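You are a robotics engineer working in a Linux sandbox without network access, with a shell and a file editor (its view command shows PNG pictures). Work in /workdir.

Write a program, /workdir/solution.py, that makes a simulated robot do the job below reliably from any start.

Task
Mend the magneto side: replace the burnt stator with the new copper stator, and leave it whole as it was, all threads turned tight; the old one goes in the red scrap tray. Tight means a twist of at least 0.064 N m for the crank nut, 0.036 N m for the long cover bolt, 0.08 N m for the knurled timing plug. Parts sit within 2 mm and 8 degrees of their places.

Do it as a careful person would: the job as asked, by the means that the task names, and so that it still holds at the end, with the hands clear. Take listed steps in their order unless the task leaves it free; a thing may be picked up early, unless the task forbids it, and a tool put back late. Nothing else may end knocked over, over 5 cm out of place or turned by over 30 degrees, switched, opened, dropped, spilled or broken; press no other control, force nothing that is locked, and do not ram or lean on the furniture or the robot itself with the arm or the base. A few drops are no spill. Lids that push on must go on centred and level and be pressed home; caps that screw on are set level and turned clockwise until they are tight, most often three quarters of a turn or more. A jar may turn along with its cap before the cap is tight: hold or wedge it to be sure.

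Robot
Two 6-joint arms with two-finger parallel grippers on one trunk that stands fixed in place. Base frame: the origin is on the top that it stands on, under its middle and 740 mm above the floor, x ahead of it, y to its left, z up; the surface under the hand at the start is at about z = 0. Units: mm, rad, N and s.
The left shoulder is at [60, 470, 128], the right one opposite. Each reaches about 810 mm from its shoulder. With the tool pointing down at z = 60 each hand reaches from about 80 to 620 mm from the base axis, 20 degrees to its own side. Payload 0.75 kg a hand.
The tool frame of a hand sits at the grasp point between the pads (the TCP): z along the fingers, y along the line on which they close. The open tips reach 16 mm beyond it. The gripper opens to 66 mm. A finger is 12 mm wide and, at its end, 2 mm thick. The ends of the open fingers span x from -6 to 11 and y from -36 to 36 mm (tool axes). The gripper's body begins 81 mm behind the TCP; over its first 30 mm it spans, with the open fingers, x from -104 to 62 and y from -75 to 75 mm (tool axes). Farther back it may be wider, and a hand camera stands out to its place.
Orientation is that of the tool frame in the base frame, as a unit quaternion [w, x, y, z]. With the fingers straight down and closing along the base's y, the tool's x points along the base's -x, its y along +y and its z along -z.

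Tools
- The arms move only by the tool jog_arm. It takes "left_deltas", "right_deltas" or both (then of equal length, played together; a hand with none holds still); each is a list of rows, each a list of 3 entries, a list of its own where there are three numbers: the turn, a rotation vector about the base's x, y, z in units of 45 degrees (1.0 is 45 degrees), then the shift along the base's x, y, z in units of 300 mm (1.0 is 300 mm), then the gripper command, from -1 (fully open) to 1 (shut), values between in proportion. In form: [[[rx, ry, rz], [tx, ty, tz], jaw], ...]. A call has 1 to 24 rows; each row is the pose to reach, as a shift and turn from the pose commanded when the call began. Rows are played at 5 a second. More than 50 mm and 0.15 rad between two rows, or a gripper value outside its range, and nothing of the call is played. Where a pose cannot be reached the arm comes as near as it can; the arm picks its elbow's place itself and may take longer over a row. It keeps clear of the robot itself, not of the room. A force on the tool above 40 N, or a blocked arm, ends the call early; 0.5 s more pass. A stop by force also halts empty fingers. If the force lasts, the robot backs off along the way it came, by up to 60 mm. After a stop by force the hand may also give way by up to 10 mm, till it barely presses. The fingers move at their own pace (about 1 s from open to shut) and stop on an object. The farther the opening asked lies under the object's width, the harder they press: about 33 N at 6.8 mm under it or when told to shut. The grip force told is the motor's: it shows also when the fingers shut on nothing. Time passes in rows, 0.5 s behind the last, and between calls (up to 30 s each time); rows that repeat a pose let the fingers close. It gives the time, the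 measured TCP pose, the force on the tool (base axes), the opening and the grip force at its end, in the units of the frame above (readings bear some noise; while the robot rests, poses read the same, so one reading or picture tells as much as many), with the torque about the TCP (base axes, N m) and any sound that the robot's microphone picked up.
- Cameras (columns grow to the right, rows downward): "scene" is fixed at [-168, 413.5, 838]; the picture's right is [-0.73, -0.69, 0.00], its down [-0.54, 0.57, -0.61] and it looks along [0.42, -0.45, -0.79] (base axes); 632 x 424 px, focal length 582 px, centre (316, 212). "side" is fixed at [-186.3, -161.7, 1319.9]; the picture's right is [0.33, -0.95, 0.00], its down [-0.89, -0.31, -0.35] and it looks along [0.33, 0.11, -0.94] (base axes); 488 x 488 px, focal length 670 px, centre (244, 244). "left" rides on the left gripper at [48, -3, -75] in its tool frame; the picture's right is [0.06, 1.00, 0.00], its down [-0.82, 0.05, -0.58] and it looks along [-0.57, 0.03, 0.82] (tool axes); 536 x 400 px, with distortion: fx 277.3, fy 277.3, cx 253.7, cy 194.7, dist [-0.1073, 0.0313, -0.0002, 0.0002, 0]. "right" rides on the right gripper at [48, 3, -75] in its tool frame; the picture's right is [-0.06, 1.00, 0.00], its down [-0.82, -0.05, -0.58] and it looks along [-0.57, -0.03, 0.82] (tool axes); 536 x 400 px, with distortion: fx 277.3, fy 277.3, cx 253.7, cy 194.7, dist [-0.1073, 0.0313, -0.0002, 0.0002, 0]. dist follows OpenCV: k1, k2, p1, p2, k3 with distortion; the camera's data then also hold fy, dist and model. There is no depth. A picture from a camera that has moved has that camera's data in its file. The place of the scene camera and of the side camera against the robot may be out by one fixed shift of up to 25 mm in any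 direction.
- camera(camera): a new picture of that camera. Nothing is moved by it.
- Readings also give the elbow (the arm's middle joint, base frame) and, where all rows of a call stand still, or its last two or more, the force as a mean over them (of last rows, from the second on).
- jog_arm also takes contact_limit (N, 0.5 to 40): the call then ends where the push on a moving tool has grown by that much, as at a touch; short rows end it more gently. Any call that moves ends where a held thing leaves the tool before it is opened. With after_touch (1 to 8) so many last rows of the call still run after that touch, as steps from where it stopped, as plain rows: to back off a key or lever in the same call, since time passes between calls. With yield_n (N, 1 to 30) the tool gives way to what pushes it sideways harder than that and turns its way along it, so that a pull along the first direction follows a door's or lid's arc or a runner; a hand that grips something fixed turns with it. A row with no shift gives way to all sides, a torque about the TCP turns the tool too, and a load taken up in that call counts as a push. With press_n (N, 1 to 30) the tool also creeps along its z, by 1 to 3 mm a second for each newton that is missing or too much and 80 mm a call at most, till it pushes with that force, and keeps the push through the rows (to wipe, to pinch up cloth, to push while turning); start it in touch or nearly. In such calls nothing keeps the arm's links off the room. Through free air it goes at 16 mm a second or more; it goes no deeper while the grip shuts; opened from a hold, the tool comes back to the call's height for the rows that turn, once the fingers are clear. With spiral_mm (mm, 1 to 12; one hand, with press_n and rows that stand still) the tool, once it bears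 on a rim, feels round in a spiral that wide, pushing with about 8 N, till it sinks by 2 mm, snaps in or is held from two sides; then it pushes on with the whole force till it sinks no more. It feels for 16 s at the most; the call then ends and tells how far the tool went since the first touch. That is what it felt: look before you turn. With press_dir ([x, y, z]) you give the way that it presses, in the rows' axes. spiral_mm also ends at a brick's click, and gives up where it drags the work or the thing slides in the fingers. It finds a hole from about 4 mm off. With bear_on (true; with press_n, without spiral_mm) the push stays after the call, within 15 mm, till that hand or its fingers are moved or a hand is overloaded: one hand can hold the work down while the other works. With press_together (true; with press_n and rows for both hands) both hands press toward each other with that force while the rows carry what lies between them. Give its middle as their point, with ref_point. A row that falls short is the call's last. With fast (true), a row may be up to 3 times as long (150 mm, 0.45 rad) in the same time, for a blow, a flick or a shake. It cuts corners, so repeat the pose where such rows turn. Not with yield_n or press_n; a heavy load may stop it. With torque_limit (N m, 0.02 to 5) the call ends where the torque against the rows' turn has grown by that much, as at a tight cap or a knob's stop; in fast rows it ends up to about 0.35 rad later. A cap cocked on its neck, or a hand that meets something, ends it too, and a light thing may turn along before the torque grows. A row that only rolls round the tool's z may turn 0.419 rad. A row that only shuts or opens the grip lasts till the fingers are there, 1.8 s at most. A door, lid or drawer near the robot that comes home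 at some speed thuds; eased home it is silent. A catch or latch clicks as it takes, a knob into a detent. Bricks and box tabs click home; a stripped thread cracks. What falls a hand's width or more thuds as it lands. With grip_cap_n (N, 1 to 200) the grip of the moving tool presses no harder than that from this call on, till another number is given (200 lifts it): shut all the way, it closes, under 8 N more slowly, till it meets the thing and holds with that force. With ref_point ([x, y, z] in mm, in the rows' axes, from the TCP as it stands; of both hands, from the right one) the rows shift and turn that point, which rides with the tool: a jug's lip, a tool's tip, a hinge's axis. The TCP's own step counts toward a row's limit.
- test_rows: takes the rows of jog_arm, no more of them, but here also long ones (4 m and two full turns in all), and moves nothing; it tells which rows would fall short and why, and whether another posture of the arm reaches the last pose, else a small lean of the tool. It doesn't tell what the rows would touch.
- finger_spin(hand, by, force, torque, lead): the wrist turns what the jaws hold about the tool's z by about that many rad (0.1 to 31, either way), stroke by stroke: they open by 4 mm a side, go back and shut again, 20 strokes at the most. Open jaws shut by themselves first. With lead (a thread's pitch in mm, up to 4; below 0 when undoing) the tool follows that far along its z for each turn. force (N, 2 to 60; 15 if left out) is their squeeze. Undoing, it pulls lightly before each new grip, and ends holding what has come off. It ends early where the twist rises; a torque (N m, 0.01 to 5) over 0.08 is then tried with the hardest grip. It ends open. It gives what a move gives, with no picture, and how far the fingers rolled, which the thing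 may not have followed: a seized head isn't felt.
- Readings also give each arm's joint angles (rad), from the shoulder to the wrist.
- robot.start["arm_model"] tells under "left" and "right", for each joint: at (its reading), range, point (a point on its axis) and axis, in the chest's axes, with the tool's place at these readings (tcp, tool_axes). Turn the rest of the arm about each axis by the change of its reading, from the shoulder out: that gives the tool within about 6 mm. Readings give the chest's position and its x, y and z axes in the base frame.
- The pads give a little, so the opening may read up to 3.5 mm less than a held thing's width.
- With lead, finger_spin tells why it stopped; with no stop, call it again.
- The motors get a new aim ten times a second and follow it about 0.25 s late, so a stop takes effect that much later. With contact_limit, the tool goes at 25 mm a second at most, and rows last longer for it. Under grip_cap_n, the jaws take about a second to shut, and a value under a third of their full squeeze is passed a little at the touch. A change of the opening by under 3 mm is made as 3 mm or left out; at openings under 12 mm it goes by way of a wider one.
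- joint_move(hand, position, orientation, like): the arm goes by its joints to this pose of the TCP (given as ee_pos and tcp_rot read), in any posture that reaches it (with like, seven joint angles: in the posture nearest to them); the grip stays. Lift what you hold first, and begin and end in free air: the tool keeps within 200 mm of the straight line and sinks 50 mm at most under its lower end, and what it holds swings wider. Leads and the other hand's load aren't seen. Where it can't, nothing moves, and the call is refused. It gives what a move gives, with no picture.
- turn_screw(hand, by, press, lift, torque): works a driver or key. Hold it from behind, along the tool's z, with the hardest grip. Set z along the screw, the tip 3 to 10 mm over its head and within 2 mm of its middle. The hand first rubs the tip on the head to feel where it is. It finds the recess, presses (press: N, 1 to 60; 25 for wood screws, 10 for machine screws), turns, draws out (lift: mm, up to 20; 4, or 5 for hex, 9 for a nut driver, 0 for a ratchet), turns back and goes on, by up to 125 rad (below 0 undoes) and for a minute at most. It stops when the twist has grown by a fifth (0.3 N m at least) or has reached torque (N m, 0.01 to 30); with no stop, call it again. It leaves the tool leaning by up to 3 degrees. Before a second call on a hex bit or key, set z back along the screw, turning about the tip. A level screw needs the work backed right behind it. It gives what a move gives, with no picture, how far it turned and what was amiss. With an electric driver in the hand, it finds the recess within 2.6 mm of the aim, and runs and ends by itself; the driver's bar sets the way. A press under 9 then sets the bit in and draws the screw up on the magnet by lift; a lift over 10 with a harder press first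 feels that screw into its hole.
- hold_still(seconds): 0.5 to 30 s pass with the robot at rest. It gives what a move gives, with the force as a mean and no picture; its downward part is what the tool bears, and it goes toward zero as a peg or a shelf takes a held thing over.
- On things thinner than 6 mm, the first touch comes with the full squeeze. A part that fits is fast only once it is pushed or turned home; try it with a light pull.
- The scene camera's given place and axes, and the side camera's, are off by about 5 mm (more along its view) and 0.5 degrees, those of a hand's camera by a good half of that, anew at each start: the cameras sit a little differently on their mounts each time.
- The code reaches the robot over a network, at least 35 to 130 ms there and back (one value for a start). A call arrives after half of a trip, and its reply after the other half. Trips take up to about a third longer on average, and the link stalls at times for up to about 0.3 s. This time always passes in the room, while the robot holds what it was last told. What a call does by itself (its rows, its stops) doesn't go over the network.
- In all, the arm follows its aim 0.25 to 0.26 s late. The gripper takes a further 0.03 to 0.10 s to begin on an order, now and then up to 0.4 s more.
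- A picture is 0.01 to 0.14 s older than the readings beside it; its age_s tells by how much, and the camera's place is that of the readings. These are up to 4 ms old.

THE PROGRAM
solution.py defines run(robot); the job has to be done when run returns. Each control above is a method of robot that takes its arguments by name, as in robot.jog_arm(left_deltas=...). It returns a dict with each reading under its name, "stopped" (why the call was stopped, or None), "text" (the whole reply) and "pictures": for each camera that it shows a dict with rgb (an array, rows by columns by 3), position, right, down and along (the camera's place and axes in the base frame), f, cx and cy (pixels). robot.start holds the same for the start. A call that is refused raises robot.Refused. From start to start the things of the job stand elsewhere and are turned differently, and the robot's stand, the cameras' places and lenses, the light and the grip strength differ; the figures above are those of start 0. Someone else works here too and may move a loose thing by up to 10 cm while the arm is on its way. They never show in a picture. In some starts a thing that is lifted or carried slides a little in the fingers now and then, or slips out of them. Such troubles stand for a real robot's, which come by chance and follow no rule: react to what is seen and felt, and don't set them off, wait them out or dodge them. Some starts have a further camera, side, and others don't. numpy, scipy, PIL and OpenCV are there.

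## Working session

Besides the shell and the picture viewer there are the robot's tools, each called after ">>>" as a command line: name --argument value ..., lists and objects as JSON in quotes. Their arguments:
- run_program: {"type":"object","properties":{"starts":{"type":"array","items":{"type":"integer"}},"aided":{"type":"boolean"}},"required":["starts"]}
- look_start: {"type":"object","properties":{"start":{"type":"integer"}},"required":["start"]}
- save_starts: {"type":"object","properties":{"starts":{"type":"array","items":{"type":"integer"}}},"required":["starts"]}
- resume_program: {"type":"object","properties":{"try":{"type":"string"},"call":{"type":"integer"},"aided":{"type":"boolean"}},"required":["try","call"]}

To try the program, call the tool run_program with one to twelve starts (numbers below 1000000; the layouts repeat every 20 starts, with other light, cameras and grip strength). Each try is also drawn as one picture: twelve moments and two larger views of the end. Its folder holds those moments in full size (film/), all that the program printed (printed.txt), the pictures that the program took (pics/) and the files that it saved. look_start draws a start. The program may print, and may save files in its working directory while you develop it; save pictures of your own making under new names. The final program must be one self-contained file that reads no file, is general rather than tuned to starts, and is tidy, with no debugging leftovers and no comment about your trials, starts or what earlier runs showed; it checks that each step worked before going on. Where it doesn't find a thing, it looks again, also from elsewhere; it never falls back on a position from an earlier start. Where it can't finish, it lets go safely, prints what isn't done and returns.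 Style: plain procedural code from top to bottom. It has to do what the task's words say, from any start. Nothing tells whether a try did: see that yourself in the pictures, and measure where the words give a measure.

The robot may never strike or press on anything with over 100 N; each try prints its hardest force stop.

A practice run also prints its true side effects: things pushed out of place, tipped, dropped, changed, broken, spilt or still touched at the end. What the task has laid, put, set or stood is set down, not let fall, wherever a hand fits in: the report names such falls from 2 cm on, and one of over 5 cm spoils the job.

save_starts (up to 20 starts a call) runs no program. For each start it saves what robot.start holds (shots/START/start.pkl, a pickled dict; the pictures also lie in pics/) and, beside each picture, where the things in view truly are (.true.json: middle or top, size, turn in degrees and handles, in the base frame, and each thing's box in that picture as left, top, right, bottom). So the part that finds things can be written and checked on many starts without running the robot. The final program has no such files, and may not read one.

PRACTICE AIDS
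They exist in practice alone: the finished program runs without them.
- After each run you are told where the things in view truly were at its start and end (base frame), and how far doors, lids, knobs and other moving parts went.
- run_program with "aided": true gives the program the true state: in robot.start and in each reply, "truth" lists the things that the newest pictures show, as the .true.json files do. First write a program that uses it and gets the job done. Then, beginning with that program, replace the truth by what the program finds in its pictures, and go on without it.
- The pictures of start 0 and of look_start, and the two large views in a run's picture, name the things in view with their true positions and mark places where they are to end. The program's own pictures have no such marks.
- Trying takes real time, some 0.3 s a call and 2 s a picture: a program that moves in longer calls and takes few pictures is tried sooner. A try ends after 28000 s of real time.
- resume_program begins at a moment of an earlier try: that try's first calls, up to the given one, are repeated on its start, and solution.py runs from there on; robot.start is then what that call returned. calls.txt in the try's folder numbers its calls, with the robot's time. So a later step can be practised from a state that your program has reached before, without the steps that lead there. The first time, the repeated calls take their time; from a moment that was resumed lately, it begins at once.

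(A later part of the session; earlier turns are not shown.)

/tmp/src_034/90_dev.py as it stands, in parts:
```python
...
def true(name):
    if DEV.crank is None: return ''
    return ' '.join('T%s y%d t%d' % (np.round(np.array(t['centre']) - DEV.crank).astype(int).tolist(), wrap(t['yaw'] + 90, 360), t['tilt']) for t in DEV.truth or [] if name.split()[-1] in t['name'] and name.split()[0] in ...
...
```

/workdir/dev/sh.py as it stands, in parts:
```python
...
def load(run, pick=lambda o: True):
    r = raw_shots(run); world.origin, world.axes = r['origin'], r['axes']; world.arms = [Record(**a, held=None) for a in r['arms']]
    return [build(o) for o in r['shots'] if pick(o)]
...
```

```bash
cd /workdir; cat src/40_calib.py src/45_bench.py; cat dev/job_cover.py
```

```text
# ---------------------------------------------------------------- finding the engine and calibrating the arms

FREE_SIGHT = np.array([-np.sin(15 * DEG), 0, np.cos(15 * DEG)])
# Views of the engine: the point looked at, the distance, the roll and the outward lean in degrees.
CALIBRATION_VIEWS = [((0, -40, 60), 330, 0, 10), ((0, -20, 60), 300, -0.6, 30), ((5, -30, 60), 280, -1.3, 0),
                     ((5, -30, 60), 280, 1.3, 0), ((10, -50, 60), 230, 0.6, 0), ((0, -10, 60), 240, 2.6, 0),
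                     ((0, -10, 60), 240, -2.6, 0)]


def overlook(arm, degrees, radius=240, z=320):
    """Swing to a high place on the arm's own side, at this bearing from straight ahead toward the middle."""
    p = shoulder(arm) + polar(radius, -arm.side * degrees, z) @ world.axes
    swing(arm, readings_for(arm, p, upright(arm, p)))


def leaning(arm, p, R):
    """These tool axes, leant outward as far as it takes to keep the elbow well bent at p."""
    across = np.cross(UP, p - shoulder(arm)) / reach(arm, p)
    for degrees in range(0, 60, 2):
        leant = turn(-across * degrees * DEG) @ R
        if stretch(arm, p, leant) < 570:
            break
    return leant


def view_pose(arm, target, distance, angle, lean=0):
    """A tool pose whose camera sees the target in the part of its picture that is free of the fingers."""
    across = np.cross(UP, target - shoulder(arm)) / reach(arm, target)
    for degrees in range(lean, 60, 2):
        R = turn(-across * degrees * DEG) @ upright(arm, target, angle)
        p = target - R @ (distance * FREE_SIGHT + arm.lens_t)
        if np.allclose(leaning(arm, p, R), R):
            break
    return p, R


def engine_in(shot, near, radius, yaws):
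    """The closed engine in a picture whose own place is known only roughly."""
    guess = search(shot, ENGINE_PATCHES, near, radius, 4, yaws * DEG)[0]
    scale = shot.focal[0] / np.linalg.norm(shot.t - guess.t)
    spread, ranges = [15, 15, 15] + [0.01 if scale < 0.85 else 0.06] * 2 + [0.06], (8, 6, 4, 3, 2, 2)
    fits = [fit(shot, closed_engine_outline, spin(degrees * DEG) @ guess.R, guess.t + z * UP, spread, ranges)
            for degrees in (-4, 0, 4) for z in (0, 10)]
    return max(fits, key=lambda found: found.count)


def find_engine(start):
    """Set the frame of all places on the engine, from the first picture that shows it."""
    def pictures():
        yield from (fixed_shot(picture, name) for name, picture in start['pictures'].items() if 'dist' not in picture)
        for arm in world.arms:
            overlook(arm, 0)
        yield fixed_shot(call('camera', camera='scene')['pictures']['scene'], 'scene')
        for arm in world.arms:
            for degrees in (40, 70):
                overlook(arm, degrees, 400)
                yield shoot(arm, True)
            overlook(arm, 0)

    for shot in pictures():
        found = engine_in(shot, np.array([250.0, 0, 0]), 250, np.arange(0, 360, 3))
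        if found.share > 0.75 and found.count > 100:
            world.origin, world.axes = found.t * FLAT, spin(heading(found.R[:, 0]))
            return
    raise Stuck('the engine was not found')


def sight_engine(arm):
    """Take a picture, fit the engine in it and let that improve the arm's calibration. None if it does not fit."""
    shot = shoot(arm, len(arm.views) < 6)
    guess, spread = Record(R=np.eye(3), t=np.zeros(3)), [5] * 3 + [0.03] * 3
    if len(arm.views) < 4:
        guess = engine_in(shot, np.zeros(3), 90, np.arange(-12, 13, 2))
    found = fit(shot, world.outline, guess.R, guess.t, spread, (5, 3, 2, 2))
    note('sight', arm.name, len(arm.views), found.count, round(found.share, 2), found.t, turn_vector(found.R) / DEG)
    if found.count < 45 or found.share < 0.55:
        return None
    doubt = np.linalg.inv(found.information + np.diag(1 / np.array(spread) ** 2)) * 2
    whitener = np.linalg.inv(np.linalg.cholesky(doubt + np.diag([0.25 ** 2] * 3 + [0.0012 ** 2] * 3)))
    arm.views.append((arm.q, shot.R.T @ found.R, (found.t - shot.t) @ shot.R, whitener))
    recalibrate(arm)
    return shot


def recalibrate(arm):
    """Find the calibration with which all views, and above all the newest, put the engine at the origin."""
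    def misses(calibration):
        rows = []
        for q, R_seen, t_seen, whitener in arm.views:
            R, t = lens_pose(arm, q, calibration)
            rows.append(whitener @ np.r_[R @ t_seen + t, turn_vector(R @ R_seen)])
        return np.array(rows)

    for round_ in range(4):
        miss = misses(arm.calibration)
        J = np.array([(misses(arm.calibration + 1e-4 * step) - miss).ravel() / 1e-4 for step in np.diag(arm.spread)]).T
        weight = np.repeat(1 / (1 + (miss ** 2).sum(1) / 25 * (round_ > 0)), 6)
        weight[-6:] *= max(1, len(miss) / 3)
        strayed = (arm.calibration - arm.expected) / arm.spread
        step = np.linalg.solve(J.T @ (J * weight[:, None]) + np.eye(18), J.T @ (weight * miss.ravel()) + strayed)
        arm.calibration = arm.calibration - step * arm.spread


def measure_fingers(arm, shots):
    """Views of the engine do not tell how far the fingertips lie before the camera; their own edges do."""
    shifts = []
    for shot in shots:
        shot = Record(**{**vars(shot), 'clear': np.ones_like(shot.clear)})
        shot.R, shot.t = turn(arm.calibration[LENS_TURN]) @ arm.lens_R, arm.lens_t + arm.calibration[LENS_SHIFT]
        fits = [fit(shot, finger_outline(shot.width), np.eye(3), z * UP, [0.5, 0.5, 4] + [1e-4] * 3, (5, 3, 2))
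                for z in (-5, 0, 5)]
        best = max(fits, key=lambda found: found.count)
        if best.share > 0.6:
            shifts.append(best.t)
    note('fingers', arm.name, len(shifts), np.median(shifts, 0), np.std(shifts, 0))
    if not shifts:
        raise Stuck(f'the {arm.name} camera does not show its fingers')
    arm.expected[8], arm.spread[8] = arm.calibration[8] - np.median(shifts, 0)[2], 0.05
    recalibrate(arm)


def calibrate(arm):
    """Look at the engine from several sides until the arm's errors are known. Gives the pictures."""
    shots = []
    for attempt in range(2):
        for target, distance, angle, lean in CALIBRATION_VIEWS:
            p, R = view_pose(arm, np.array(target) + attempt * 20 * UP, distance, angle, lean)
            if clears_pole(p, R):
                swing(arm, readings_for(arm, p, R))
                shots.append(sight_engine(arm))
        shots = [shot for shot in shots if shot]
        if len(shots) >= 6:
            measure_fingers(arm, shots)
            return shots
    raise Stuck(f'the {arm.name} camera does not get a clear view of the engine')


def begin(robot):
    world.robot, world.tints, world.outline, world.snapped = robot, {}, closed_engine_outline, False
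    world.origin, world.axes = np.zeros(3), np.eye(3)
    world.arms = [make_arm(robot.start, name) for name in ('left', 'right')]
    take_readings(robot.start)
    for arm in world.arms:
        swing(arm, arm.q)


# ---------------------------------------------------------------- the bench, and ways across it

CELL, CELLS = 5, 150
GRID = level_grid(np.zeros(2), CELLS, CELL, 0)
CRANK = np.zeros(3)
WORK_AREA = (GRID[..., 0] < 410) & (np.abs(GRID[..., 1] + 40) < 620)
ENGINE_AREA = cv2.fillPoly(np.zeros(GRID.shape[:2], np.uint8), [np.int32(CASE[:, ::-1] / CELL + CELLS + 0.5)], 1) > 0


def distance_from(mask):
    return cv2.distanceTransform((~mask).astype(np.uint8), cv2.DIST_L2, 5) * CELL


def around(middle):
    """The distance of each cell of the map from a place."""
    return span((GRID - middle).T).T


def off_way(point, end):
    """How far a point lies beside the straight way from the crank to an end. Either may be the whole map."""
    share = np.clip((point * end * FLAT).sum(-1) / ((end * end * FLAT).sum(-1) + 1), 0, 1)
    return span((point - share[..., None] * end).T).T


def on_map(values, points):
    return sample(values, points[..., 1::-1] / CELL + CELLS)


def map_bench(shots):
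    """Map how far each place lies from any thing (room) and from tall things (headroom)."""
    tint, weight = 0, 1e-9
    for shot in shots:
        shot.R, shot.t = lens_pose(shot.arm, shot.q, shot.arm.calibration)
        pixels = project(shot, GRID)
        share = sample(shot.clear, pixels) * (shot.t[2] / np.linalg.norm(GRID - shot.t, axis=2)) ** 10
        tint, weight = tint + sample(shot.tint, pixels) * share[..., None], weight + share
    red, blue = cv2.GaussianBlur(tint / weight[..., None], (0, 0), 1).transpose(2, 0, 1)
    grey = (blue + 0.25 * red > 0.06) & (red < 0.45) | (weight < 1e-3)
    world.from_engine = distance_from(ENGINE_AREA)
    bases = np.any([around(shoulder(arm)) < 110 for arm in world.arms], 0)
    ahead = (GRID - pole()) @ world.axes[0] > 40
    large = distance_from(~(grey & ahead & (world.from_engine > 20))) > 45
    tall = (distance_from(large) < 46) | bases | (around(pole()) < POLE_RADIUS) | ~WORK_AREA
    world.stains, world.headroom = cv2.GaussianBlur(red, (0, 0), 4), distance_from(tall)
    world.room = distance_from(grey | (red - 0.5 * blue > 0.24) | (world.from_engine < 10) | tall)


def crowding(p, R, part):
    """How much the hand is hemmed in at this pose by things other than the part: 0 when it is well clear."""
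    points = np.vstack([finger_corners(p, R, part.opening), body_corners(p - 30 * UP, R)])
    posts = [(*other.t[:2], other.radius, 0, other.t[2] + other.top) for other in vars(world.parts).values()
             if other is not part and other.placed]
    gaps = np.maximum(on_map(world.room, points), points[:, 2] - 55)
    for x, y, radius, _, top in posts + CASE_POSTS + OPEN_POSTS:
        gaps = np.minimum(gaps, np.maximum(span((points - [x, y, 0]).T) - radius, points[:, 2] - top))
    return ramp(gaps, 6, -6).sum() / 2 + 4 * ramp(on_map(world.headroom, points).min(), 30, 0)


def plan_spots(arm, parts, ways):
    """Places for these parts in turn: near the engine, with room for the hand and away from where others pass."""
    margin = np.minimum(world.headroom - 105, 480 - around(shoulder(arm)))
    drawbacks = 0.03 * around(CRANK) + 10 * ramp(off_way(world.tray, GRID), 130, 80) + 20 * np.maximum(world.stains, 0)
    plan = Record(arm=arm, spots=[], merit=-0.05 * reach(arm, CRANK))
    for part in parts:
        fits, merit = np.minimum(margin, world.room - max(part.radius + 10, 40)), -drawbacks
        for other, spot in plan.spots:
            fits = np.minimum(fits, around(spot) - max(other.radius + part.radius + 25, other.radius + 50, part.radius + 50))
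            merit -= 0.15 * other.top * ramp(off_way(spot, GRID), other.radius + 60, other.radius)
        for end in ways + [spot for _, spot in plan.spots]:
            merit -= 0.15 * part.top * ramp(off_way(GRID, end), part.radius + 60, part.radius)
        merit += np.minimum(fits, 15) + 2 * np.minimum(fits, 0)
        best = np.unravel_index(merit.argmax(), merit.shape)
        plan.spots.append((part, GRID[best]))
        plan.merit += merit[best] if fits[best] > -12 else -np.inf
    return plan


def choose_spots(parts, ways):
    """Settle which arm works at the crank and where it puts the parts that are to go back."""
    arms = [arm for arm in world.arms if reach(arm, CRANK) < 505 or arm is nearest_arm(CRANK)]
    plan = max((plan_spots(arm, order, ways) for arm in arms for order in permutations(parts)), key=lambda plan: plan.merit)
    if plan.merit == -np.inf:
        raise Stuck('there is no room on the bench for the parts')
    world.arm = plan.arm
    for part, spot in plan.spots:
        part.spot = spot
    note('spots', plan.arm.name, plan.merit, *[f'{part.name} {spot[:2]}' for part, spot in plan.spots])


def detour(arm, start, end):
    """The places to pass between two places so as to keep away from tall things: none or one."""
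    def cost(*places):
        legs = [(on_map(world.headroom, np.linspace(a, b, 20)), span(b - a)) for a, b in zip(places, places[1:])]
        return sum(length * np.mean(1 + (np.maximum(125 - gaps, 0) / 15) ** 2) for gaps, length in legs)

    limit = max(reach(arm, start), reach(arm, end))
    vias = level_grid((start + end) / 2, 4, 40, end[2]).reshape(-1, 3)
    ways = [[]] + [[via] for via in vias if 200 < reach(arm, via) < limit]
    return min(ways, key=lambda way: cost(start, *way, end) + 60 * len(way))


def travel(arm, p, R):
    """Rise above all low things, cross over to a pose and come down to it."""
    for other in world.arms:
        if other is not arm:
            park(other)
    here, axes = pose(arm)
    if span(p - here) > 12:
        z = 118 + arm.held.overhang + arm.held.grip.p[2] if arm.held else 180
        if here[2] < z - 3:
            glide(arm, here * FLAT + z * UP, leaning(arm, here * FLAT + z * UP, axes), 25)
        above = p * FLAT + max(z, p[2]) * UP
        rolled = readings_for(arm, p, R)[5]
        for via in detour(arm, pose(arm)[0], above):
            glide(arm, via, leaning(arm, via, upright(arm, via, rolled)))
        if above[2] > p[2] + 10:
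            glide(arm, above, leaning(arm, above, R))
    glide(arm, p, R)


def park(arm):
    if not arm.parked:
        p = shoulder(arm) + polar(240, 0, 320) @ world.axes
        here, axes = pose(arm)
        if here[2] < 170:
            glide(arm, here * FLAT + 180 * UP, leaning(arm, here * FLAT + 180 * UP, axes), 25)
        for via in detour(arm, pose(arm)[0], p) + [p]:
            glide(arm, via, leaning(arm, via, upright(arm, via)), 45)
        arm.parked = True


def look_at(arm, target, distance, angle, retreat):
    """A picture of a place from above. Where the hand has no room, it is taken from nearer to the retreat."""
    for share in np.linspace(0, 1, 9):
        for more in (0, 0.6, -0.6, 1.2, -1.2, 1.8, -1.8):
            aim = target + (retreat - target) * share
            p, R = view_pose(arm, aim, distance, np.clip(angle + more, -ROLL_END, ROLL_END))
            fits = on_map(world.headroom, body_corners(p, R)).min() > 10 and clears_pole(p, R)
            if fits and reach(arm, p) > 190 and stretch(arm, p, R) < 590:
                travel(arm, p, R)
                return shoot(arm)
    return shoot(arm)


# ---------------------------------------------------------------- the job

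TRAY_PATCHES = [(square(50, 8), RED, 1), (square(50, 8), BENCH, -1), (square(72, 20), RED, -1),
                (square(72, 20), BENCH, 1), (square(62, 22), EDGES, 1)]


def spot_tray(shot, near, radius, step):
    """The likeliest place of the scrap tray in a picture, leaving out what a held stator hides."""
    if shot.arm.held:
        cv2.fillConvexPoly(shot.clear, np.int32(project(shot, circle(44, -8, 16) + pose(shot.arm)[0])), 0)
    return search(shot, TRAY_PATCHES, near * FLAT, radius, step, np.arange(0, 90, 5) * DEG)[0]


def survey(robot):
    """Calibrate the arms, map the bench, find the tray and the new stator and choose places for the parts."""
    begin(robot)
    find_engine(robot.start)
    for arm in world.arms:
        overlook(arm, 0)
    shots, parts = [], world.parts
    for arm in world.arms:
        shots += calibrate(arm)
        for degrees in (70, 35, -30, 0):
            overlook(arm, degrees)
            shots.append(shoot(arm, True))
        arm.parked = True
    map_bench(shots)
    tray = max((spot_tray(shot, shot.t, 280, 4) for shot in shots), key=lambda guess: guess.score)
    yaws = np.arange(0, 360, 10) * DEG
    copper = max((search(shot, COPPER_PATCHES, shot.t * FLAT, 280, 4, yaws)[0] for shot in shots),
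                 key=lambda guess: guess.score)
    note('tray', tray.t, tray.score, 'copper', copper.t, copper.score, true('red tray'), true('copper'))
    if tray.score < 0.4 or copper.score < 0.25:
        raise Stuck('the scrap tray or the copper stator was not found')
    world.tray = parts.burnt.spot = tray.t
    parts.copper.t = parts.copper.spot = copper.t
    parts.copper.placed = True
    world.room = np.minimum(world.room, around(tray.t) - 75)
    empty = np.where(around(copper.t) < 90, np.minimum(world.from_engine, world.headroom), world.room)
    world.room = np.minimum(world.room, around(copper.t) - 45)
    choose_spots([parts.washer, parts.nut, parts.flywheel, parts.cover], [tray.t, copper.t])
    world.room = np.float32(empty)


def bolts_in_turn():
    """The bolts, with those first that the other arm than the one for the crank has to turn."""
    return sorted(BOLTS, key=lambda bolt: nearest_arm(bolt) is world.arm)


def undo_bolts():
    """The loose bolts stay in their sleeves in the cover."""
    for bolt in bolts_in_turn():
        arm = nearest_arm(bolt)
        unscrew(arm, BOLT, bolt)
        rise(arm, -7)
        leave_head(arm, BOLT)


def take_off_cover():
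    put_aside(world.arm, world.parts.cover)
    world.outline = open_engine_outline


def take_off_nut():
    arm, nut = world.arm, world.parts.nut
    unscrew(arm, NUT, CRANK)
    shut_on(arm, nut, choose_grip(arm, nut, [(np.eye(3), nut.spot)]))
    nut.mounted = False
    put_aside(arm, nut)


def find_tray(arm):
    for angle in (0, 2, -2):
        tray = spot_tray(look_at(arm, world.tray, 300, angle, CRANK), world.tray, 200, 2)
        note('tray', tray.t, tray.score, true('red tray'))
        if tray.score > (0.3 if arm.held else 0.5):
            world.tray = world.parts.burnt.spot = tray.t
            return
    raise Stuck('the scrap tray was not found')


def scrap_burnt_stator():
    arm, stator = nearest_arm(world.tray), world.parts.burnt

    def deliver():
        for _ in range(3):
            travel(arm, *tool_at(stator.grip, np.eye(3), world.tray, 32))
            tray = spot_tray(shoot(arm), world.tray, 130, 2)
            note('tray', tray.t, tray.score, true('red tray'))
            if tray.score > 0.15 and span(tray.t - world.tray) < 22:
                break
            find_tray(arm)
        set_down(arm, world.tray + 4 * UP)
        rise(arm, 20)
        if not spot_part(shoot(arm), stator, [(world.tray + 4 * UP, 22)]):
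            raise Lost('the burnt stator does not lie in the tray')

    jaws(arm, 66)
    find_tray(arm)
    handle(arm, stator, (np.eye(3), world.tray), deliver)


def fit_copper_stator():
    stator = world.parts.copper
    arm = nearest_arm(stator.t)

    def deliver():
        world.snapped = False
        thread_on(arm, stator, 19, 1, 3)
        q = arm.q
        for newtons in (8, 12, 15, 18, 21, 24):
            if not world.snapped:
                reply = press(arm, q, newtons)
                note(' press', newtons, pose(arm)[0], reply[arm.name + '_force'], true('copper'))
        if not world.snapped:
            raise Stuck('the copper stator does not snap home')
        let_go_in_place(arm, stator)

    grip = choose_grip(arm, stator, [(np.eye(3), stator.seat)])
    jaws(arm, 66)
    travel(arm, *tool_at(grip, np.eye(3), stator.seat, 55))
    sight_engine(arm)
    handle(arm, stator, (np.eye(3), stator.seat), deliver)


def let_go_in_place(arm, part):
    release(arm, part.opening)
    rise(arm, 45)
    jaws(arm, 66)
    if not lies_at(arm, part, np.eye(3), part.seat):
        raise Lost(f'the {part.name} does not sit in its place')


def refit(part, guided):
    def deliver():
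        thread_on(world.arm, part, guided, 0, 3)
        let_go_in_place(world.arm, part)

    handle(world.arm, part, (np.eye(3), part.seat), deliver)


def refit_washer():
    """The washer may catch on the thread, down which it slides once it is let go. A pinch shows it in place."""
    arm, washer = world.arm, world.parts.washer

    def deliver():
        thread_on(arm, washer, 18, 0, 14)
        release(arm, washer.opening)
        for height in (0.5, 1.3, -0.3, 2.1):
            go(arm, *tool_at(washer.grip, np.eye(3), washer.seat, height), height_within=0.7)
            jaws(arm, 0)
            note(' pinch', arm.width, pose(arm)[0], true('washer'))
            there = washer.widths[0] < arm.width < washer.widths[1]
            jaws(arm, washer.opening)
            if there:
                return rise(arm, 40)
        raise Lost('the washer is not on the crank')

    handle(arm, washer, (np.eye(3), washer.seat), deliver)


def refit_nut():
    arm, nut = world.arm, world.parts.nut

    def deliver():
        axes = upright(arm, CRANK, stroke_ends(arm, CRANK)[1]) @ nut.grip.R.T
        thread_on(arm, nut, 16, NUT.length, 4.8, spin(heading(axes[:, 0])))
        release(arm, 24)

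    handle(arm, nut, (np.eye(3), nut.seat), deliver)
    tighten(arm, NUT, CRANK)


def refit_cover():
    refit(world.parts.cover, 17)
    world.outline = closed_engine_outline


def tighten_bolts():
    for bolt in bolts_in_turn():
        come_over(nearest_arm(bolt), bolt + BOLT.z * UP)
        tighten(nearest_arm(bolt), BOLT, bolt)


def tighten_plug():
    come_over(world.arm, PLUG.z * UP)
    tighten(world.arm, PLUG, CRANK)


def stand_clear():
    """Set down what is still held, open the fingers and take both hands away."""
    for arm in world.arms:
        if arm.held and span(pose(arm)[0]) > 20:
            set_down(arm, arm.held.spot)
        release(arm, max(arm.width, 40))
        if pose(arm)[0][2] < 180:
            rise(arm, 40)
        park(arm)



def creep(arm, p, R, lever, first, wiggle=0.0):
    q, (p0, R0) = arm.q, pose(arm)
    _, axes, J = forward(arm, q)
    J[:3] += np.cross(J[3:].T, lever * axes[:, 2]).T
    miss = np.r_[world.axes @ (p - p0 + lever * (R - R0)[:, 2]), world.axes @ turn_vector(R @ R0.T)]
    weights = np.array([1, 1, 1, 100, 100, 100])
    change = np.r_[0, np.linalg.lstsq(J[:, 1:] * weights[:, None], miss * weights, rcond=None)[0]]
    aim = arm.aim.copy()
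    if first:
        down, up, sag = play(arm, q)
        aim[1:3] = (q + np.where(change > 0, up, -down) - sag)[1:3]
        aim[3:5] = (q - sag)[3:5] if first > 1 else aim[3:5]
    w = np.r_[np.zeros(5), wiggle]
    if wiggle:
        return send(arm, [aim + change * 0.25 + w, aim + change * 0.5 + w, aim + change * 0.75 - w, aim + change - w, aim + change])
    return send(arm, [aim + change / 2, aim + change])

def state(arm, tag):
    part = arm.held; p, R = pose(arm); A = R @ part.grip.R.T; t = p - A @ part.grip.p
    c = [o for o in DEV.truth if 'domed' in o['name']]; B = sorted([o for o in DEV.truth if 'bolt' in o['name']], key=lambda o: o['centre'][0])
    f = lambda o: '%s y%d t%d' % (np.round(np.array(o['centre']) - DEV.crank).astype(int).tolist(), wrap(o['yaw'] + 90, 360), o['tilt'])
    note(tag, '(%.1f %.1f %.1f) y%.1f t%.1f' % (t[0], t[1], t[2] - 60, heading(A[:, 0]) / DEG, np.arccos(A[2, 2]) / DEG), *[f(o) + ' |' for o in c + B])

def run(robot):
    world.parts = parts = make_parts(); cover = parts.cover
    survey(robot); undo_bolts(); arm = world.arm
    rng = np.random.default_rng(int(abs(robot.start['left_ee_pos'][0] * 1000)))
    for cycle in range(14):
        up, down, bench = int(rng.integers(3)), int(rng.integers(4)), cycle % 2 == 1
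        note('== cycle', cycle, 'up', up, 'down', down, 'bench', bench)
        try:
            cover.mounted = True
            grip_mounted(arm, cover, (np.eye(3), cover.spot))
            if not arm.held: note('NOGRIP'); break
            p, R = pose(arm)
            cover.grip = Record(R=R, p=p - cover.seat)
            if up:
                for k in range(12):
                    creep(arm, p * FLAT + (pose(arm)[0][2] + 2) * UP, R, 85, 2 * (k == 0), 0.8 * DEG * (up == 2)); state(arm, ' up')
                    if pose(arm)[0][2] > p[2] + 15: break
            else:
                glide(arm, p + 12 * UP, R, 12); state(arm, ' up')
            glide(arm, p + 30 * UP, R, 12); state(arm, 'UP%d' % up)
            if bench:
                lift_off(arm); set_down(arm, cover.spot)
                for _ in range(3):
                    if not arm.held and find(arm, cover): grip_loose(arm, cover, (np.eye(3), cover.seat))
                check_hold(arm, True)
                travel(arm, *tool_at(cover.grip, np.eye(3), cover.seat, 68))
            check_hold(arm, False)
            if down == 0:
                go(arm, *tool_at(cover.grip, np.eye(3), cover.seat, 25), within=1.2, height_within=3.0)
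                go(arm, *tool_at(cover.grip, np.eye(3), cover.seat, 17), within=0.6, height_within=2.0); state(arm, ' dn')
                lower(arm, *tool_at(cover.grip, np.eye(3), cover.seat), 10)
            else:
                go(arm, *tool_at(cover.grip, np.eye(3), cover.seat, 24), within=1.0, height_within=3.0)
                p, R = tool_at(cover.grip, np.eye(3), cover.seat); lag = 0
                for k in range(24):
                    z = pose(arm)[0][2]
                    creep(arm, p * FLAT + (z - 2) * UP, R, 85, k == 0, 0.6 * DEG * (down == 2 and z < p[2] + 13)); state(arm, ' dn')
                    lag = max(0, lag + 2 - (z - pose(arm)[0][2]) - 0.3) if k > 2 else 0
                    if lag > 3 or (down == 3 and pose(arm)[0][2] < p[2] + 9): break
            state(arm, 'DOWN%d' % down)
            release(arm, cover.opening); rise(arm, 45); jaws(arm, 66)
            note('END', true('cover'), true('cover bolt'), true('plug'))
            if not lies_at(arm, cover, np.eye(3), cover.seat): note('NOTSEATED')
        except Lost as trouble:
            note('LOST', trouble, true('cover')); release(arm, 66); rise(arm, 30)
            if 'T[-1, ' not in true('cover') or ' 94]' not in true('cover'): break
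```

View /workdir/start0/pics/000_scene.png

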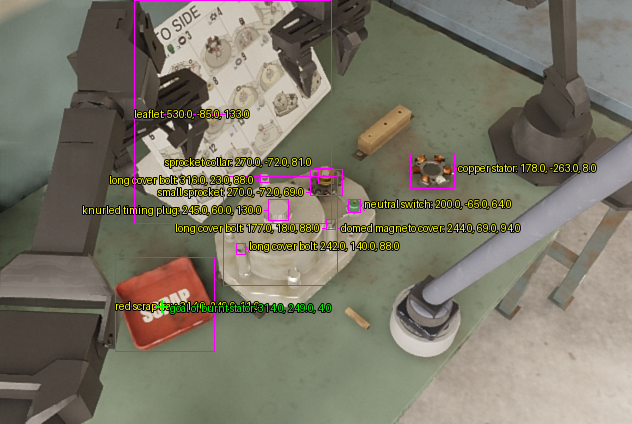

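```bash
cd /workdir; ls runs | tail -30; ls dev; cat dev/ed.py dev/sh.py; cat /tmp/w/v4.py; ls shots | head -30
```

```text
033_start5
034_start16
034_start2
034_start3
035_start100
035_start101
035_start104
035_start106
035_start107
035_start111
036_start108
036_start109
036_start110
036_start113
036_start114
036_start115
036_start117
036_start118
036_start119
036_start120
036_start127
036_start131
037_start101
037_start104
037_start106
037_start108
037_start113
037_start114
037_start117
037_start118
a16.py
base0.py
cal0.pkl
cal0.py
ed.py
fitcase.py
fitcase2.py
fitfinger.py
job_cal.py
job_cover.py
lib1.py
models.py
mont.py
off.py
plot.py
rd.py
reg1.pkl
reg2.pkl
sfm.py
sh.py
trace.py
vis0.py
def sub(p, *pairs):
    p='/workdir/src/'+p; s=open(p).read()
    for a,b in pairs:
        assert s.count(a)==1,(p,a,s.count(a))
        s=s.replace(a,b)
    open(p,'w').write(s)
def between(p,a,b,new):
    p='/workdir/src/'+p; s=open(p).read(); i=s.index(a); j=s.index(b,i) if b else len(s); open(p,'w').write(s[:i]+new+s[j:])
exec(open('/workdir/dev/off.py').read()); load_src()
def raw_shots(run):
    """replay a run with its own program and keep each hand picture with its pose"""
    os.makedirs('/tmp/shots', exist_ok=True); cache = f'/tmp/shots/{run}.pkl'
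    if os.path.exists(cache): return pickle.load(open(cache, 'rb'))
    G = {}; exec(compile(open(f'/workdir/runs/{run}/solution.py').read(), run, 'exec'), G)
    out = []; _s = G['shoot']; D = G['DEV']; D.out = open('/dev/null', 'w'); W = G['world']
    def sh(arm, *a, **k):
        s = _s(arm, *a, **k); pic = D.last['pictures'][arm.name]
        out.append(dict(call=D.calls, picture=pic, arm=arm.name, R=s.R, t=s.t, tool=G['pose'](arm), width=arm.width, truth=D.truth, crank=D.crank,
            held=arm.held and arm.held.name, grip=arm.held and (arm.held.grip.R, arm.held.grip.p), tints=list(W.tints[arm.name]), caller=sys._getframe(1).f_code.co_name, q=arm.q, nviews=len(arm.views), _arm=arm))
        return s
    G['shoot'] = sh; _m = G['map_bench']
    def mb(*a, **k):
        for o in out: o['R'], o['t'] = G['lens_pose'](o['_arm'], o['q'], o['_arm'].calibration); o['tool'] = G['pose'](o['_arm'], o['q']); o['survey'] = True
        return _m(*a, **k)
    G['map_bench'] = mb
    try: G['real_run'](G['DevRobot'](None, (run, 10**6)))
    except G['DevEnd']: pass
    for o in out: del o['_arm']
    res = dict(shots=out, origin=W.origin, axes=W.axes, arms=[{k: v for k, v in vars(a).items() if k != 'held'} for a in W.arms])
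    pickle.dump(res, open(cache, 'wb')); return res
def build(o):
    world.tints = {o['arm']: list(o['tints'])}
    s = make_shot(o['picture'], o['arm'], o['R'], o['t'], False); s.width = o['width']; s.tool = o['tool']; mask_fingers(s, *o['tool'], 7 if o['nviews'] > 5 else 21)
    s.truth, s.call, s.caller, s.held, s.grip, s.crank, s.q, s.rgb = o['truth'], o['call'], o['caller'], o['held'], o['grip'], o['crank'], o['q'], np.array(o['picture']['rgb'], np.uint8)
    s.survey = o.get('survey', False); s.arm = [a for a in world.arms if a.name == o['arm']][0]; s.name = str(s.call)
    return s
def load(run, pick=lambda o: True):
    r = raw_shots(run); world.origin, world.axes = r['origin'], r['axes']; world.arms = [Record(**a, held=None) for a in r['arms']]
    return [build(o) for o in r['shots'] if pick(o)]
def tru(s, name):
    t = [t for t in s.truth if name in t['name'] and 'centre' in t]
    return (np.array(t[0]['centre']) - s.crank, (t[0]['yaw'] + 90) * DEG) if t else None
def crop(im, s, t, r, k=2, size=400):
    c = project(s, t) * k; rad = int(r * s.focal[0] / np.linalg.norm(s.t - t) * k * 1.25); im = np.pad(im, ((rad, rad), (rad, rad), (0, 0))); c = c.astype(int) + rad
    c = np.clip(c, rad, np.array(im.shape[1::-1]) - rad - 1)
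    return cv2.resize(im[c[1] - rad:c[1] + rad, c[0] - rad:c[0] + rad], (size, size), interpolation=cv2.INTER_CUBIC if 2 * rad < size else cv2.INTER_AREA)
def label(im, text):
    im = np.ascontiguousarray(im); cv2.putText(im, str(text), (3, 14), 0, 0.5, (0, 255, 255), 1); return im
I3 = np.eye(3)
exec(open('/workdir/dev/off.py').read()); load_src()
for run,a,b in eval(sys.argv[1]):
    print(run)
    for x in pickle.load(open(f'/tmp/trace/{run}.pkl','rb')):
        if a<=x['call']<=b:
            T=[o for o in x['truth'] if 'domed' in o['name'] or 'plug' in o['name']]+sorted([o for o in x['truth'] if 'bolt' in o['name']],key=lambda o:o['centre'][0])
            print(' ',x['call'],*['%s %s y%d t%d |'%(o['name'][-5:],np.round(np.array(o['centre'])-x['crank']).astype(int).tolist(),wrap(o['yaw']+90,360),o['tilt']) for o in T])
0
1
10
11
12
13
14
15
16
17
18
19
2
3
4
5
6
7
8
9
```

```bash
cd /workdir; cat dev/off.py; python - <<'E'
import json,glob
for f in sorted(glob.glob('/workdir/shots/0/pics/*.true.json')+glob.glob('/workdir/shots/0/*.true.json'))[:4]:
    d=json.load(open(f)); print(f)
    for t in (d if isinstance(d,list) else d.get('things',d)): print('  ',{k:v for k,v in t.items() if k!='box'} if isinstance(t,dict) else t)
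E
python - <<'E'
import cv2, numpy as np
ims=[cv2.imread(f'/workdir/shots/{s}/pics/000_scene.png') for s in (1,2,3,4)]
cv2.imwrite('/tmp/m.png', np.vstack([np.hstack(ims[:2]),np.hstack(ims[2:])]))
E
```

```text
import os; os.environ['OMP_NUM_THREADS']='1'; os.environ['OPENBLAS_NUM_THREADS']='1'
import glob, sys, pickle, json, time
def load_src(job=None):
    for f in sorted(glob.glob('/workdir/src/[1-5]*.py')) + [job or '/workdir/src/60_job.py', '/workdir/src/90_dev.py']:
        exec(compile(open(f).read(), f, 'exec'), globals())
    DEV.out = sys.stdout
def replay(name, upto=10**6):
    try: real_run(DevRobot(None, (name, upto)))
    except DevEnd: pass
def draw(shot, outline, R, t, k=2, im=None):
    if im is None:
        im = np.clip(shot.channels @ np.linalg.inv(CHANNELS.T) * 255, 0, 255).astype(np.uint8)[:, :, ::-1]
        im = (im * (0.7 + 0.3 * shot.clear[..., None])).astype(np.uint8); im = cv2.resize(im, None, fx=k, fy=k, interpolation=cv2.INTER_CUBIC)
    P, N, T, C = outline((shot.t - t) @ R); e, a, seen, found = find_edges(shot, P @ R.T + t, N @ R.T, T @ R.T, C, 2); uv = project(shot, P @ R.T + t)
    good = found & (np.linalg.norm(e - uv, axis=1) < 1)
    for p, s, g in zip(uv, seen, good):
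        if s: cv2.circle(im, tuple(np.round((p + .5) * k - .5).astype(int).tolist()), 1, (255, 0, 255) if g else (0, 0, 255), -1 if g else 1)
    return im
def tile(ims, cols, out='/tmp/m.png'):
    H = max(i.shape[0] for i in ims); W = max(i.shape[1] for i in ims)
    ims = [np.pad(i, ((0, H - i.shape[0]), (0, W - i.shape[1]), (0, 0))) for i in ims]
    while len(ims) % cols: ims.append(np.zeros_like(ims[0]))
    cv2.imwrite(out, np.vstack([np.hstack(ims[i:i + cols]) for i in range(0, len(ims), cols)]))
/workdir/shots/0/pics/000_left.true.json
   {'name': 'small sprocket', 'centre': [270.0, -72.0, 69.0], 'size': [54.0, 54.0, 14.0], 'yaw': -90.0, 'tilt': 0, 'foot_top_z': [62.0, 77.0]}
   {'name': 'domed magneto cover', 'centre': [244.0, 69.0, 94.0], 'size': [160.0, 158.0, 68.0], 'yaw': -90.0, 'tilt': 0, 'foot_top_z': [60.0, 128.0]}
   {'name': 'neutral switch', 'centre': [200.0, -65.0, 64.0], 'size': [20.0, 20.0, 28.0], 'yaw': -90.0, 'tilt': 0, 'foot_top_z': [50.0, 78.0]}
   {'name': 'copper stator', 'centre': [178.0, -263.0, 8.0], 'size': [79.0, 79.0, 15.0], 'yaw': -18.0, 'tilt': 0, 'foot_top_z': [0.0, 15.0]}
   {'name': 'sprocket collar', 'centre': [270.0, -72.0, 81.0], 'size': [25.0, 25.0, 9.0], 'yaw': -90.0, 'tilt': 0, 'foot_top_z': [77.0, 86.0]}
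   {'name': 'long cover bolt', 'centre': [316.0, 23.0, 88.0], 'size': [14.0, 14.0, 73.0], 'yaw': -90.0, 'tilt': 0, 'foot_top_z': [51.0, 124.0]}
   {'name': 'long cover bolt', 'centre': [242.0, 140.0, 88.0], 'size': [14.0, 14.0, 73.0], 'yaw': -90.0, 'tilt': 0, 'foot_top_z': [51.0, 124.0]}
   {'name': 'long cover bolt', 'centre': [177.0, 18.0, 88.0], 'size': [14.0, 14.0, 73.0], 'yaw': -90.0, 'tilt': 0, 'foot_top_z': [51.0, 124.0]}
   {'name': 'knurled timing plug', 'centre': [245.0, 60.0, 130.0], 'size': [30.0, 30.0, 18.0], 'yaw': -90.0, 'tilt': 0, 'foot_top_z': [121.0, 139.0]}
   {'name': 'mag scrap', 'top': [314.0, 249.0, 4.0], 'size': [111.0, 111.0], 'yaw': -108.0}
   {'name': 'red scrap tray', 'centre': [314.0, 249.0, 11.0], 'size': [125.0, 125.0, 22.0], 'yaw': -108.0, 'tilt': 0, 'foot_top_z': [0.0, 22.0]}
   {'name': 'leaflet', 'centre': [530.0, -85.0, 133.0], 'size': [420.0, 193.0, 265.0], 'yaw': -80.0, 'tilt': 0, 'foot_top_z': [0.0, 265.0]}
/workdir/shots/0/pics/000_right.true.json
   {'name': 'small sprocket', 'centre': [270.0, -72.0, 69.0], 'size': [54.0, 54.0, 14.0], 'yaw': -90.0, 'tilt': 0, 'foot_top_z': [62.0, 77.0]}
   {'name': 'domed magneto cover', 'centre': [244.0, 69.0, 94.0], 'size': [160.0, 158.0, 68.0], 'yaw': -90.0, 'tilt': 0, 'foot_top_z': [60.0, 128.0]}
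   {'name': 'neutral switch', 'centre': [200.0, -65.0, 64.0], 'size': [20.0, 20.0, 28.0], 'yaw': -90.0, 'tilt': 0, 'foot_top_z': [50.0, 78.0]}
   {'name': 'copper stator', 'centre': [178.0, -263.0, 8.0], 'size': [79.0, 79.0, 15.0], 'yaw': -18.0, 'tilt': 0, 'foot_top_z': [0.0, 15.0]}
   {'name': 'sprocket collar', 'centre': [270.0, -72.0, 81.0], 'size': [25.0, 25.0, 9.0], 'yaw': -90.0, 'tilt': 0, 'foot_top_z': [77.0, 86.0]}
   {'name': 'long cover bolt', 'centre': [316.0, 23.0, 88.0], 'size': [14.0, 14.0, 73.0], 'yaw': -90.0, 'tilt': 0, 'foot_top_z': [51.0, 124.0]}
   {'name': 'long cover bolt', 'centre': [242.0, 140.0, 88.0], 'size': [14.0, 14.0, 73.0], 'yaw': -90.0, 'tilt': 0, 'foot_top_z': [51.0, 124.0]}
   {'name': 'long cover bolt', 'centre': [177.0, 18.0, 88.0], 'size': [14.0, 14.0, 73.0], 'yaw': -90.0, 'tilt': 0, 'foot_top_z': [51.0, 124.0]}
   {'name': 'knurled timing plug', 'centre': [245.0, 60.0, 130.0], 'size': [30.0, 30.0, 18.0], 'yaw': -90.0, 'tilt': 0, 'foot_top_z': [121.0, 139.0]}
   {'name': 'mag scrap', 'top': [314.0, 249.0, 4.0], 'size': [111.0, 111.0], 'yaw': -108.0}
   {'name': 'red scrap tray', 'centre': [314.0, 249.0, 11.0], 'size': [125.0, 125.0, 22.0], 'yaw': -108.0, 'tilt': 0, 'foot_top_z': [0.0, 22.0]}
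   {'name': 'leaflet', 'centre': [530.0, -85.0, 133.0], 'size': [420.0, 193.0, 265.0], 'yaw': -80.0, 'tilt': 0, 'foot_top_z': [0.0, 265.0]}
/workdir/shots/0/pics/000_scene.true.json
   {'name': 'small sprocket', 'centre': [270.0, -72.0, 69.0], 'size': [54.0, 54.0, 14.0], 'yaw': -90.0, 'tilt': 0, 'foot_top_z': [62.0, 77.0]}
   {'name': 'domed magneto cover', 'centre': [244.0, 69.0, 94.0], 'size': [160.0, 158.0, 68.0], 'yaw': -90.0, 'tilt': 0, 'foot_top_z': [60.0, 128.0]}
   {'name': 'neutral switch', 'centre': [200.0, -65.0, 64.0], 'size': [20.0, 20.0, 28.0], 'yaw': -90.0, 'tilt': 0, 'foot_top_z': [50.0, 78.0]}
   {'name': 'copper stator', 'centre': [178.0, -263.0, 8.0], 'size': [79.0, 79.0, 15.0], 'yaw': -18.0, 'tilt': 0, 'foot_top_z': [0.0, 15.0]}
   {'name': 'sprocket collar', 'centre': [270.0, -72.0, 81.0], 'size': [25.0, 25.0, 9.0], 'yaw': -90.0, 'tilt': 0, 'foot_top_z': [77.0, 86.0]}
   {'name': 'long cover bolt', 'centre': [316.0, 23.0, 88.0], 'size': [14.0, 14.0, 73.0], 'yaw': -90.0, 'tilt': 0, 'foot_top_z': [51.0, 124.0]}
   {'name': 'long cover bolt', 'centre': [242.0, 140.0, 88.0], 'size': [14.0, 14.0, 73.0], 'yaw': -90.0, 'tilt': 0, 'foot_top_z': [51.0, 124.0]}
   {'name': 'long cover bolt', 'centre': [177.0, 18.0, 88.0], 'size': [14.0, 14.0, 73.0], 'yaw': -90.0, 'tilt': 0, 'foot_top_z': [51.0, 124.0]}
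   {'name': 'knurled timing plug', 'centre': [245.0, 60.0, 130.0], 'size': [30.0, 30.0, 18.0], 'yaw': -90.0, 'tilt': 0, 'foot_top_z': [121.0, 139.0]}
   {'name': 'mag scrap', 'top': [314.0, 249.0, 4.0], 'size': [111.0, 111.0], 'yaw': -108.0}
   {'name': 'red scrap tray', 'centre': [314.0, 249.0, 11.0], 'size': [125.0, 125.0, 22.0], 'yaw': -108.0, 'tilt': 0, 'foot_top_z': [0.0, 22.0]}
   {'name': 'leaflet', 'centre': [530.0, -85.0, 133.0], 'size': [420.0, 193.0, 265.0], 'yaw': -80.0, 'tilt': 0, 'foot_top_z': [0.0, 265.0]}
/workdir/shots/0/pics/000_side.true.json
   {'name': 'small sprocket', 'centre': [270.0, -72.0, 69.0], 'size': [54.0, 54.0, 14.0], 'yaw': -90.0, 'tilt': 0, 'foot_top_z': [62.0, 77.0]}
   {'name': 'domed magneto cover', 'centre': [244.0, 69.0, 94.0], 'size': [160.0, 158.0, 68.0], 'yaw': -90.0, 'tilt': 0, 'foot_top_z': [60.0, 128.0]}
   {'name': 'neutral switch', 'centre': [200.0, -65.0, 64.0], 'size': [20.0, 20.0, 28.0], 'yaw': -90.0, 'tilt': 0, 'foot_top_z': [50.0, 78.0]}
   {'name': 'copper stator', 'centre': [178.0, -263.0, 8.0], 'size': [79.0, 79.0, 15.0], 'yaw': -18.0, 'tilt': 0, 'foot_top_z': [0.0, 15.0]}
   {'name': 'sprocket collar', 'centre': [270.0, -72.0, 81.0], 'size': [25.0, 25.0, 9.0], 'yaw': -90.0, 'tilt': 0, 'foot_top_z': [77.0, 86.0]}
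   {'name': 'long cover bolt', 'centre': [316.0, 23.0, 88.0], 'size': [14.0, 14.0, 73.0], 'yaw': -90.0, 'tilt': 0, 'foot_top_z': [51.0, 124.0]}
   {'name': 'long cover bolt', 'centre': [242.0, 140.0, 88.0], 'size': [14.0, 14.0, 73.0], 'yaw': -90.0, 'tilt': 0, 'foot_top_z': [51.0, 124.0]}
   {'name': 'long cover bolt', 'centre': [177.0, 18.0, 88.0], 'size': [14.0, 14.0, 73.0], 'yaw': -90.0, 'tilt': 0, 'foot_top_z': [51.0, 124.0]}
   {'name': 'knurled timing plug', 'centre': [245.0, 60.0, 130.0], 'size': [30.0, 30.0, 18.0], 'yaw': -90.0, 'tilt': 0, 'foot_top_z': [121.0, 139.0]}
   {'name': 'mag scrap', 'top': [314.0, 249.0, 4.0], 'size': [111.0, 111.0], 'yaw': -108.0}
   {'name': 'red scrap tray', 'centre': [314.0, 249.0, 11.0], 'size': [125.0, 125.0, 22.0], 'yaw': -108.0, 'tilt': 0, 'foot_top_z': [0.0, 22.0]}
   {'name': 'leaflet', 'centre': [530.0, -85.0, 133.0], 'size': [420.0, 193.0, 265.0], 'yaw': -80.0, 'tilt': 0, 'foot_top_z': [0.0, 265.0]}
```

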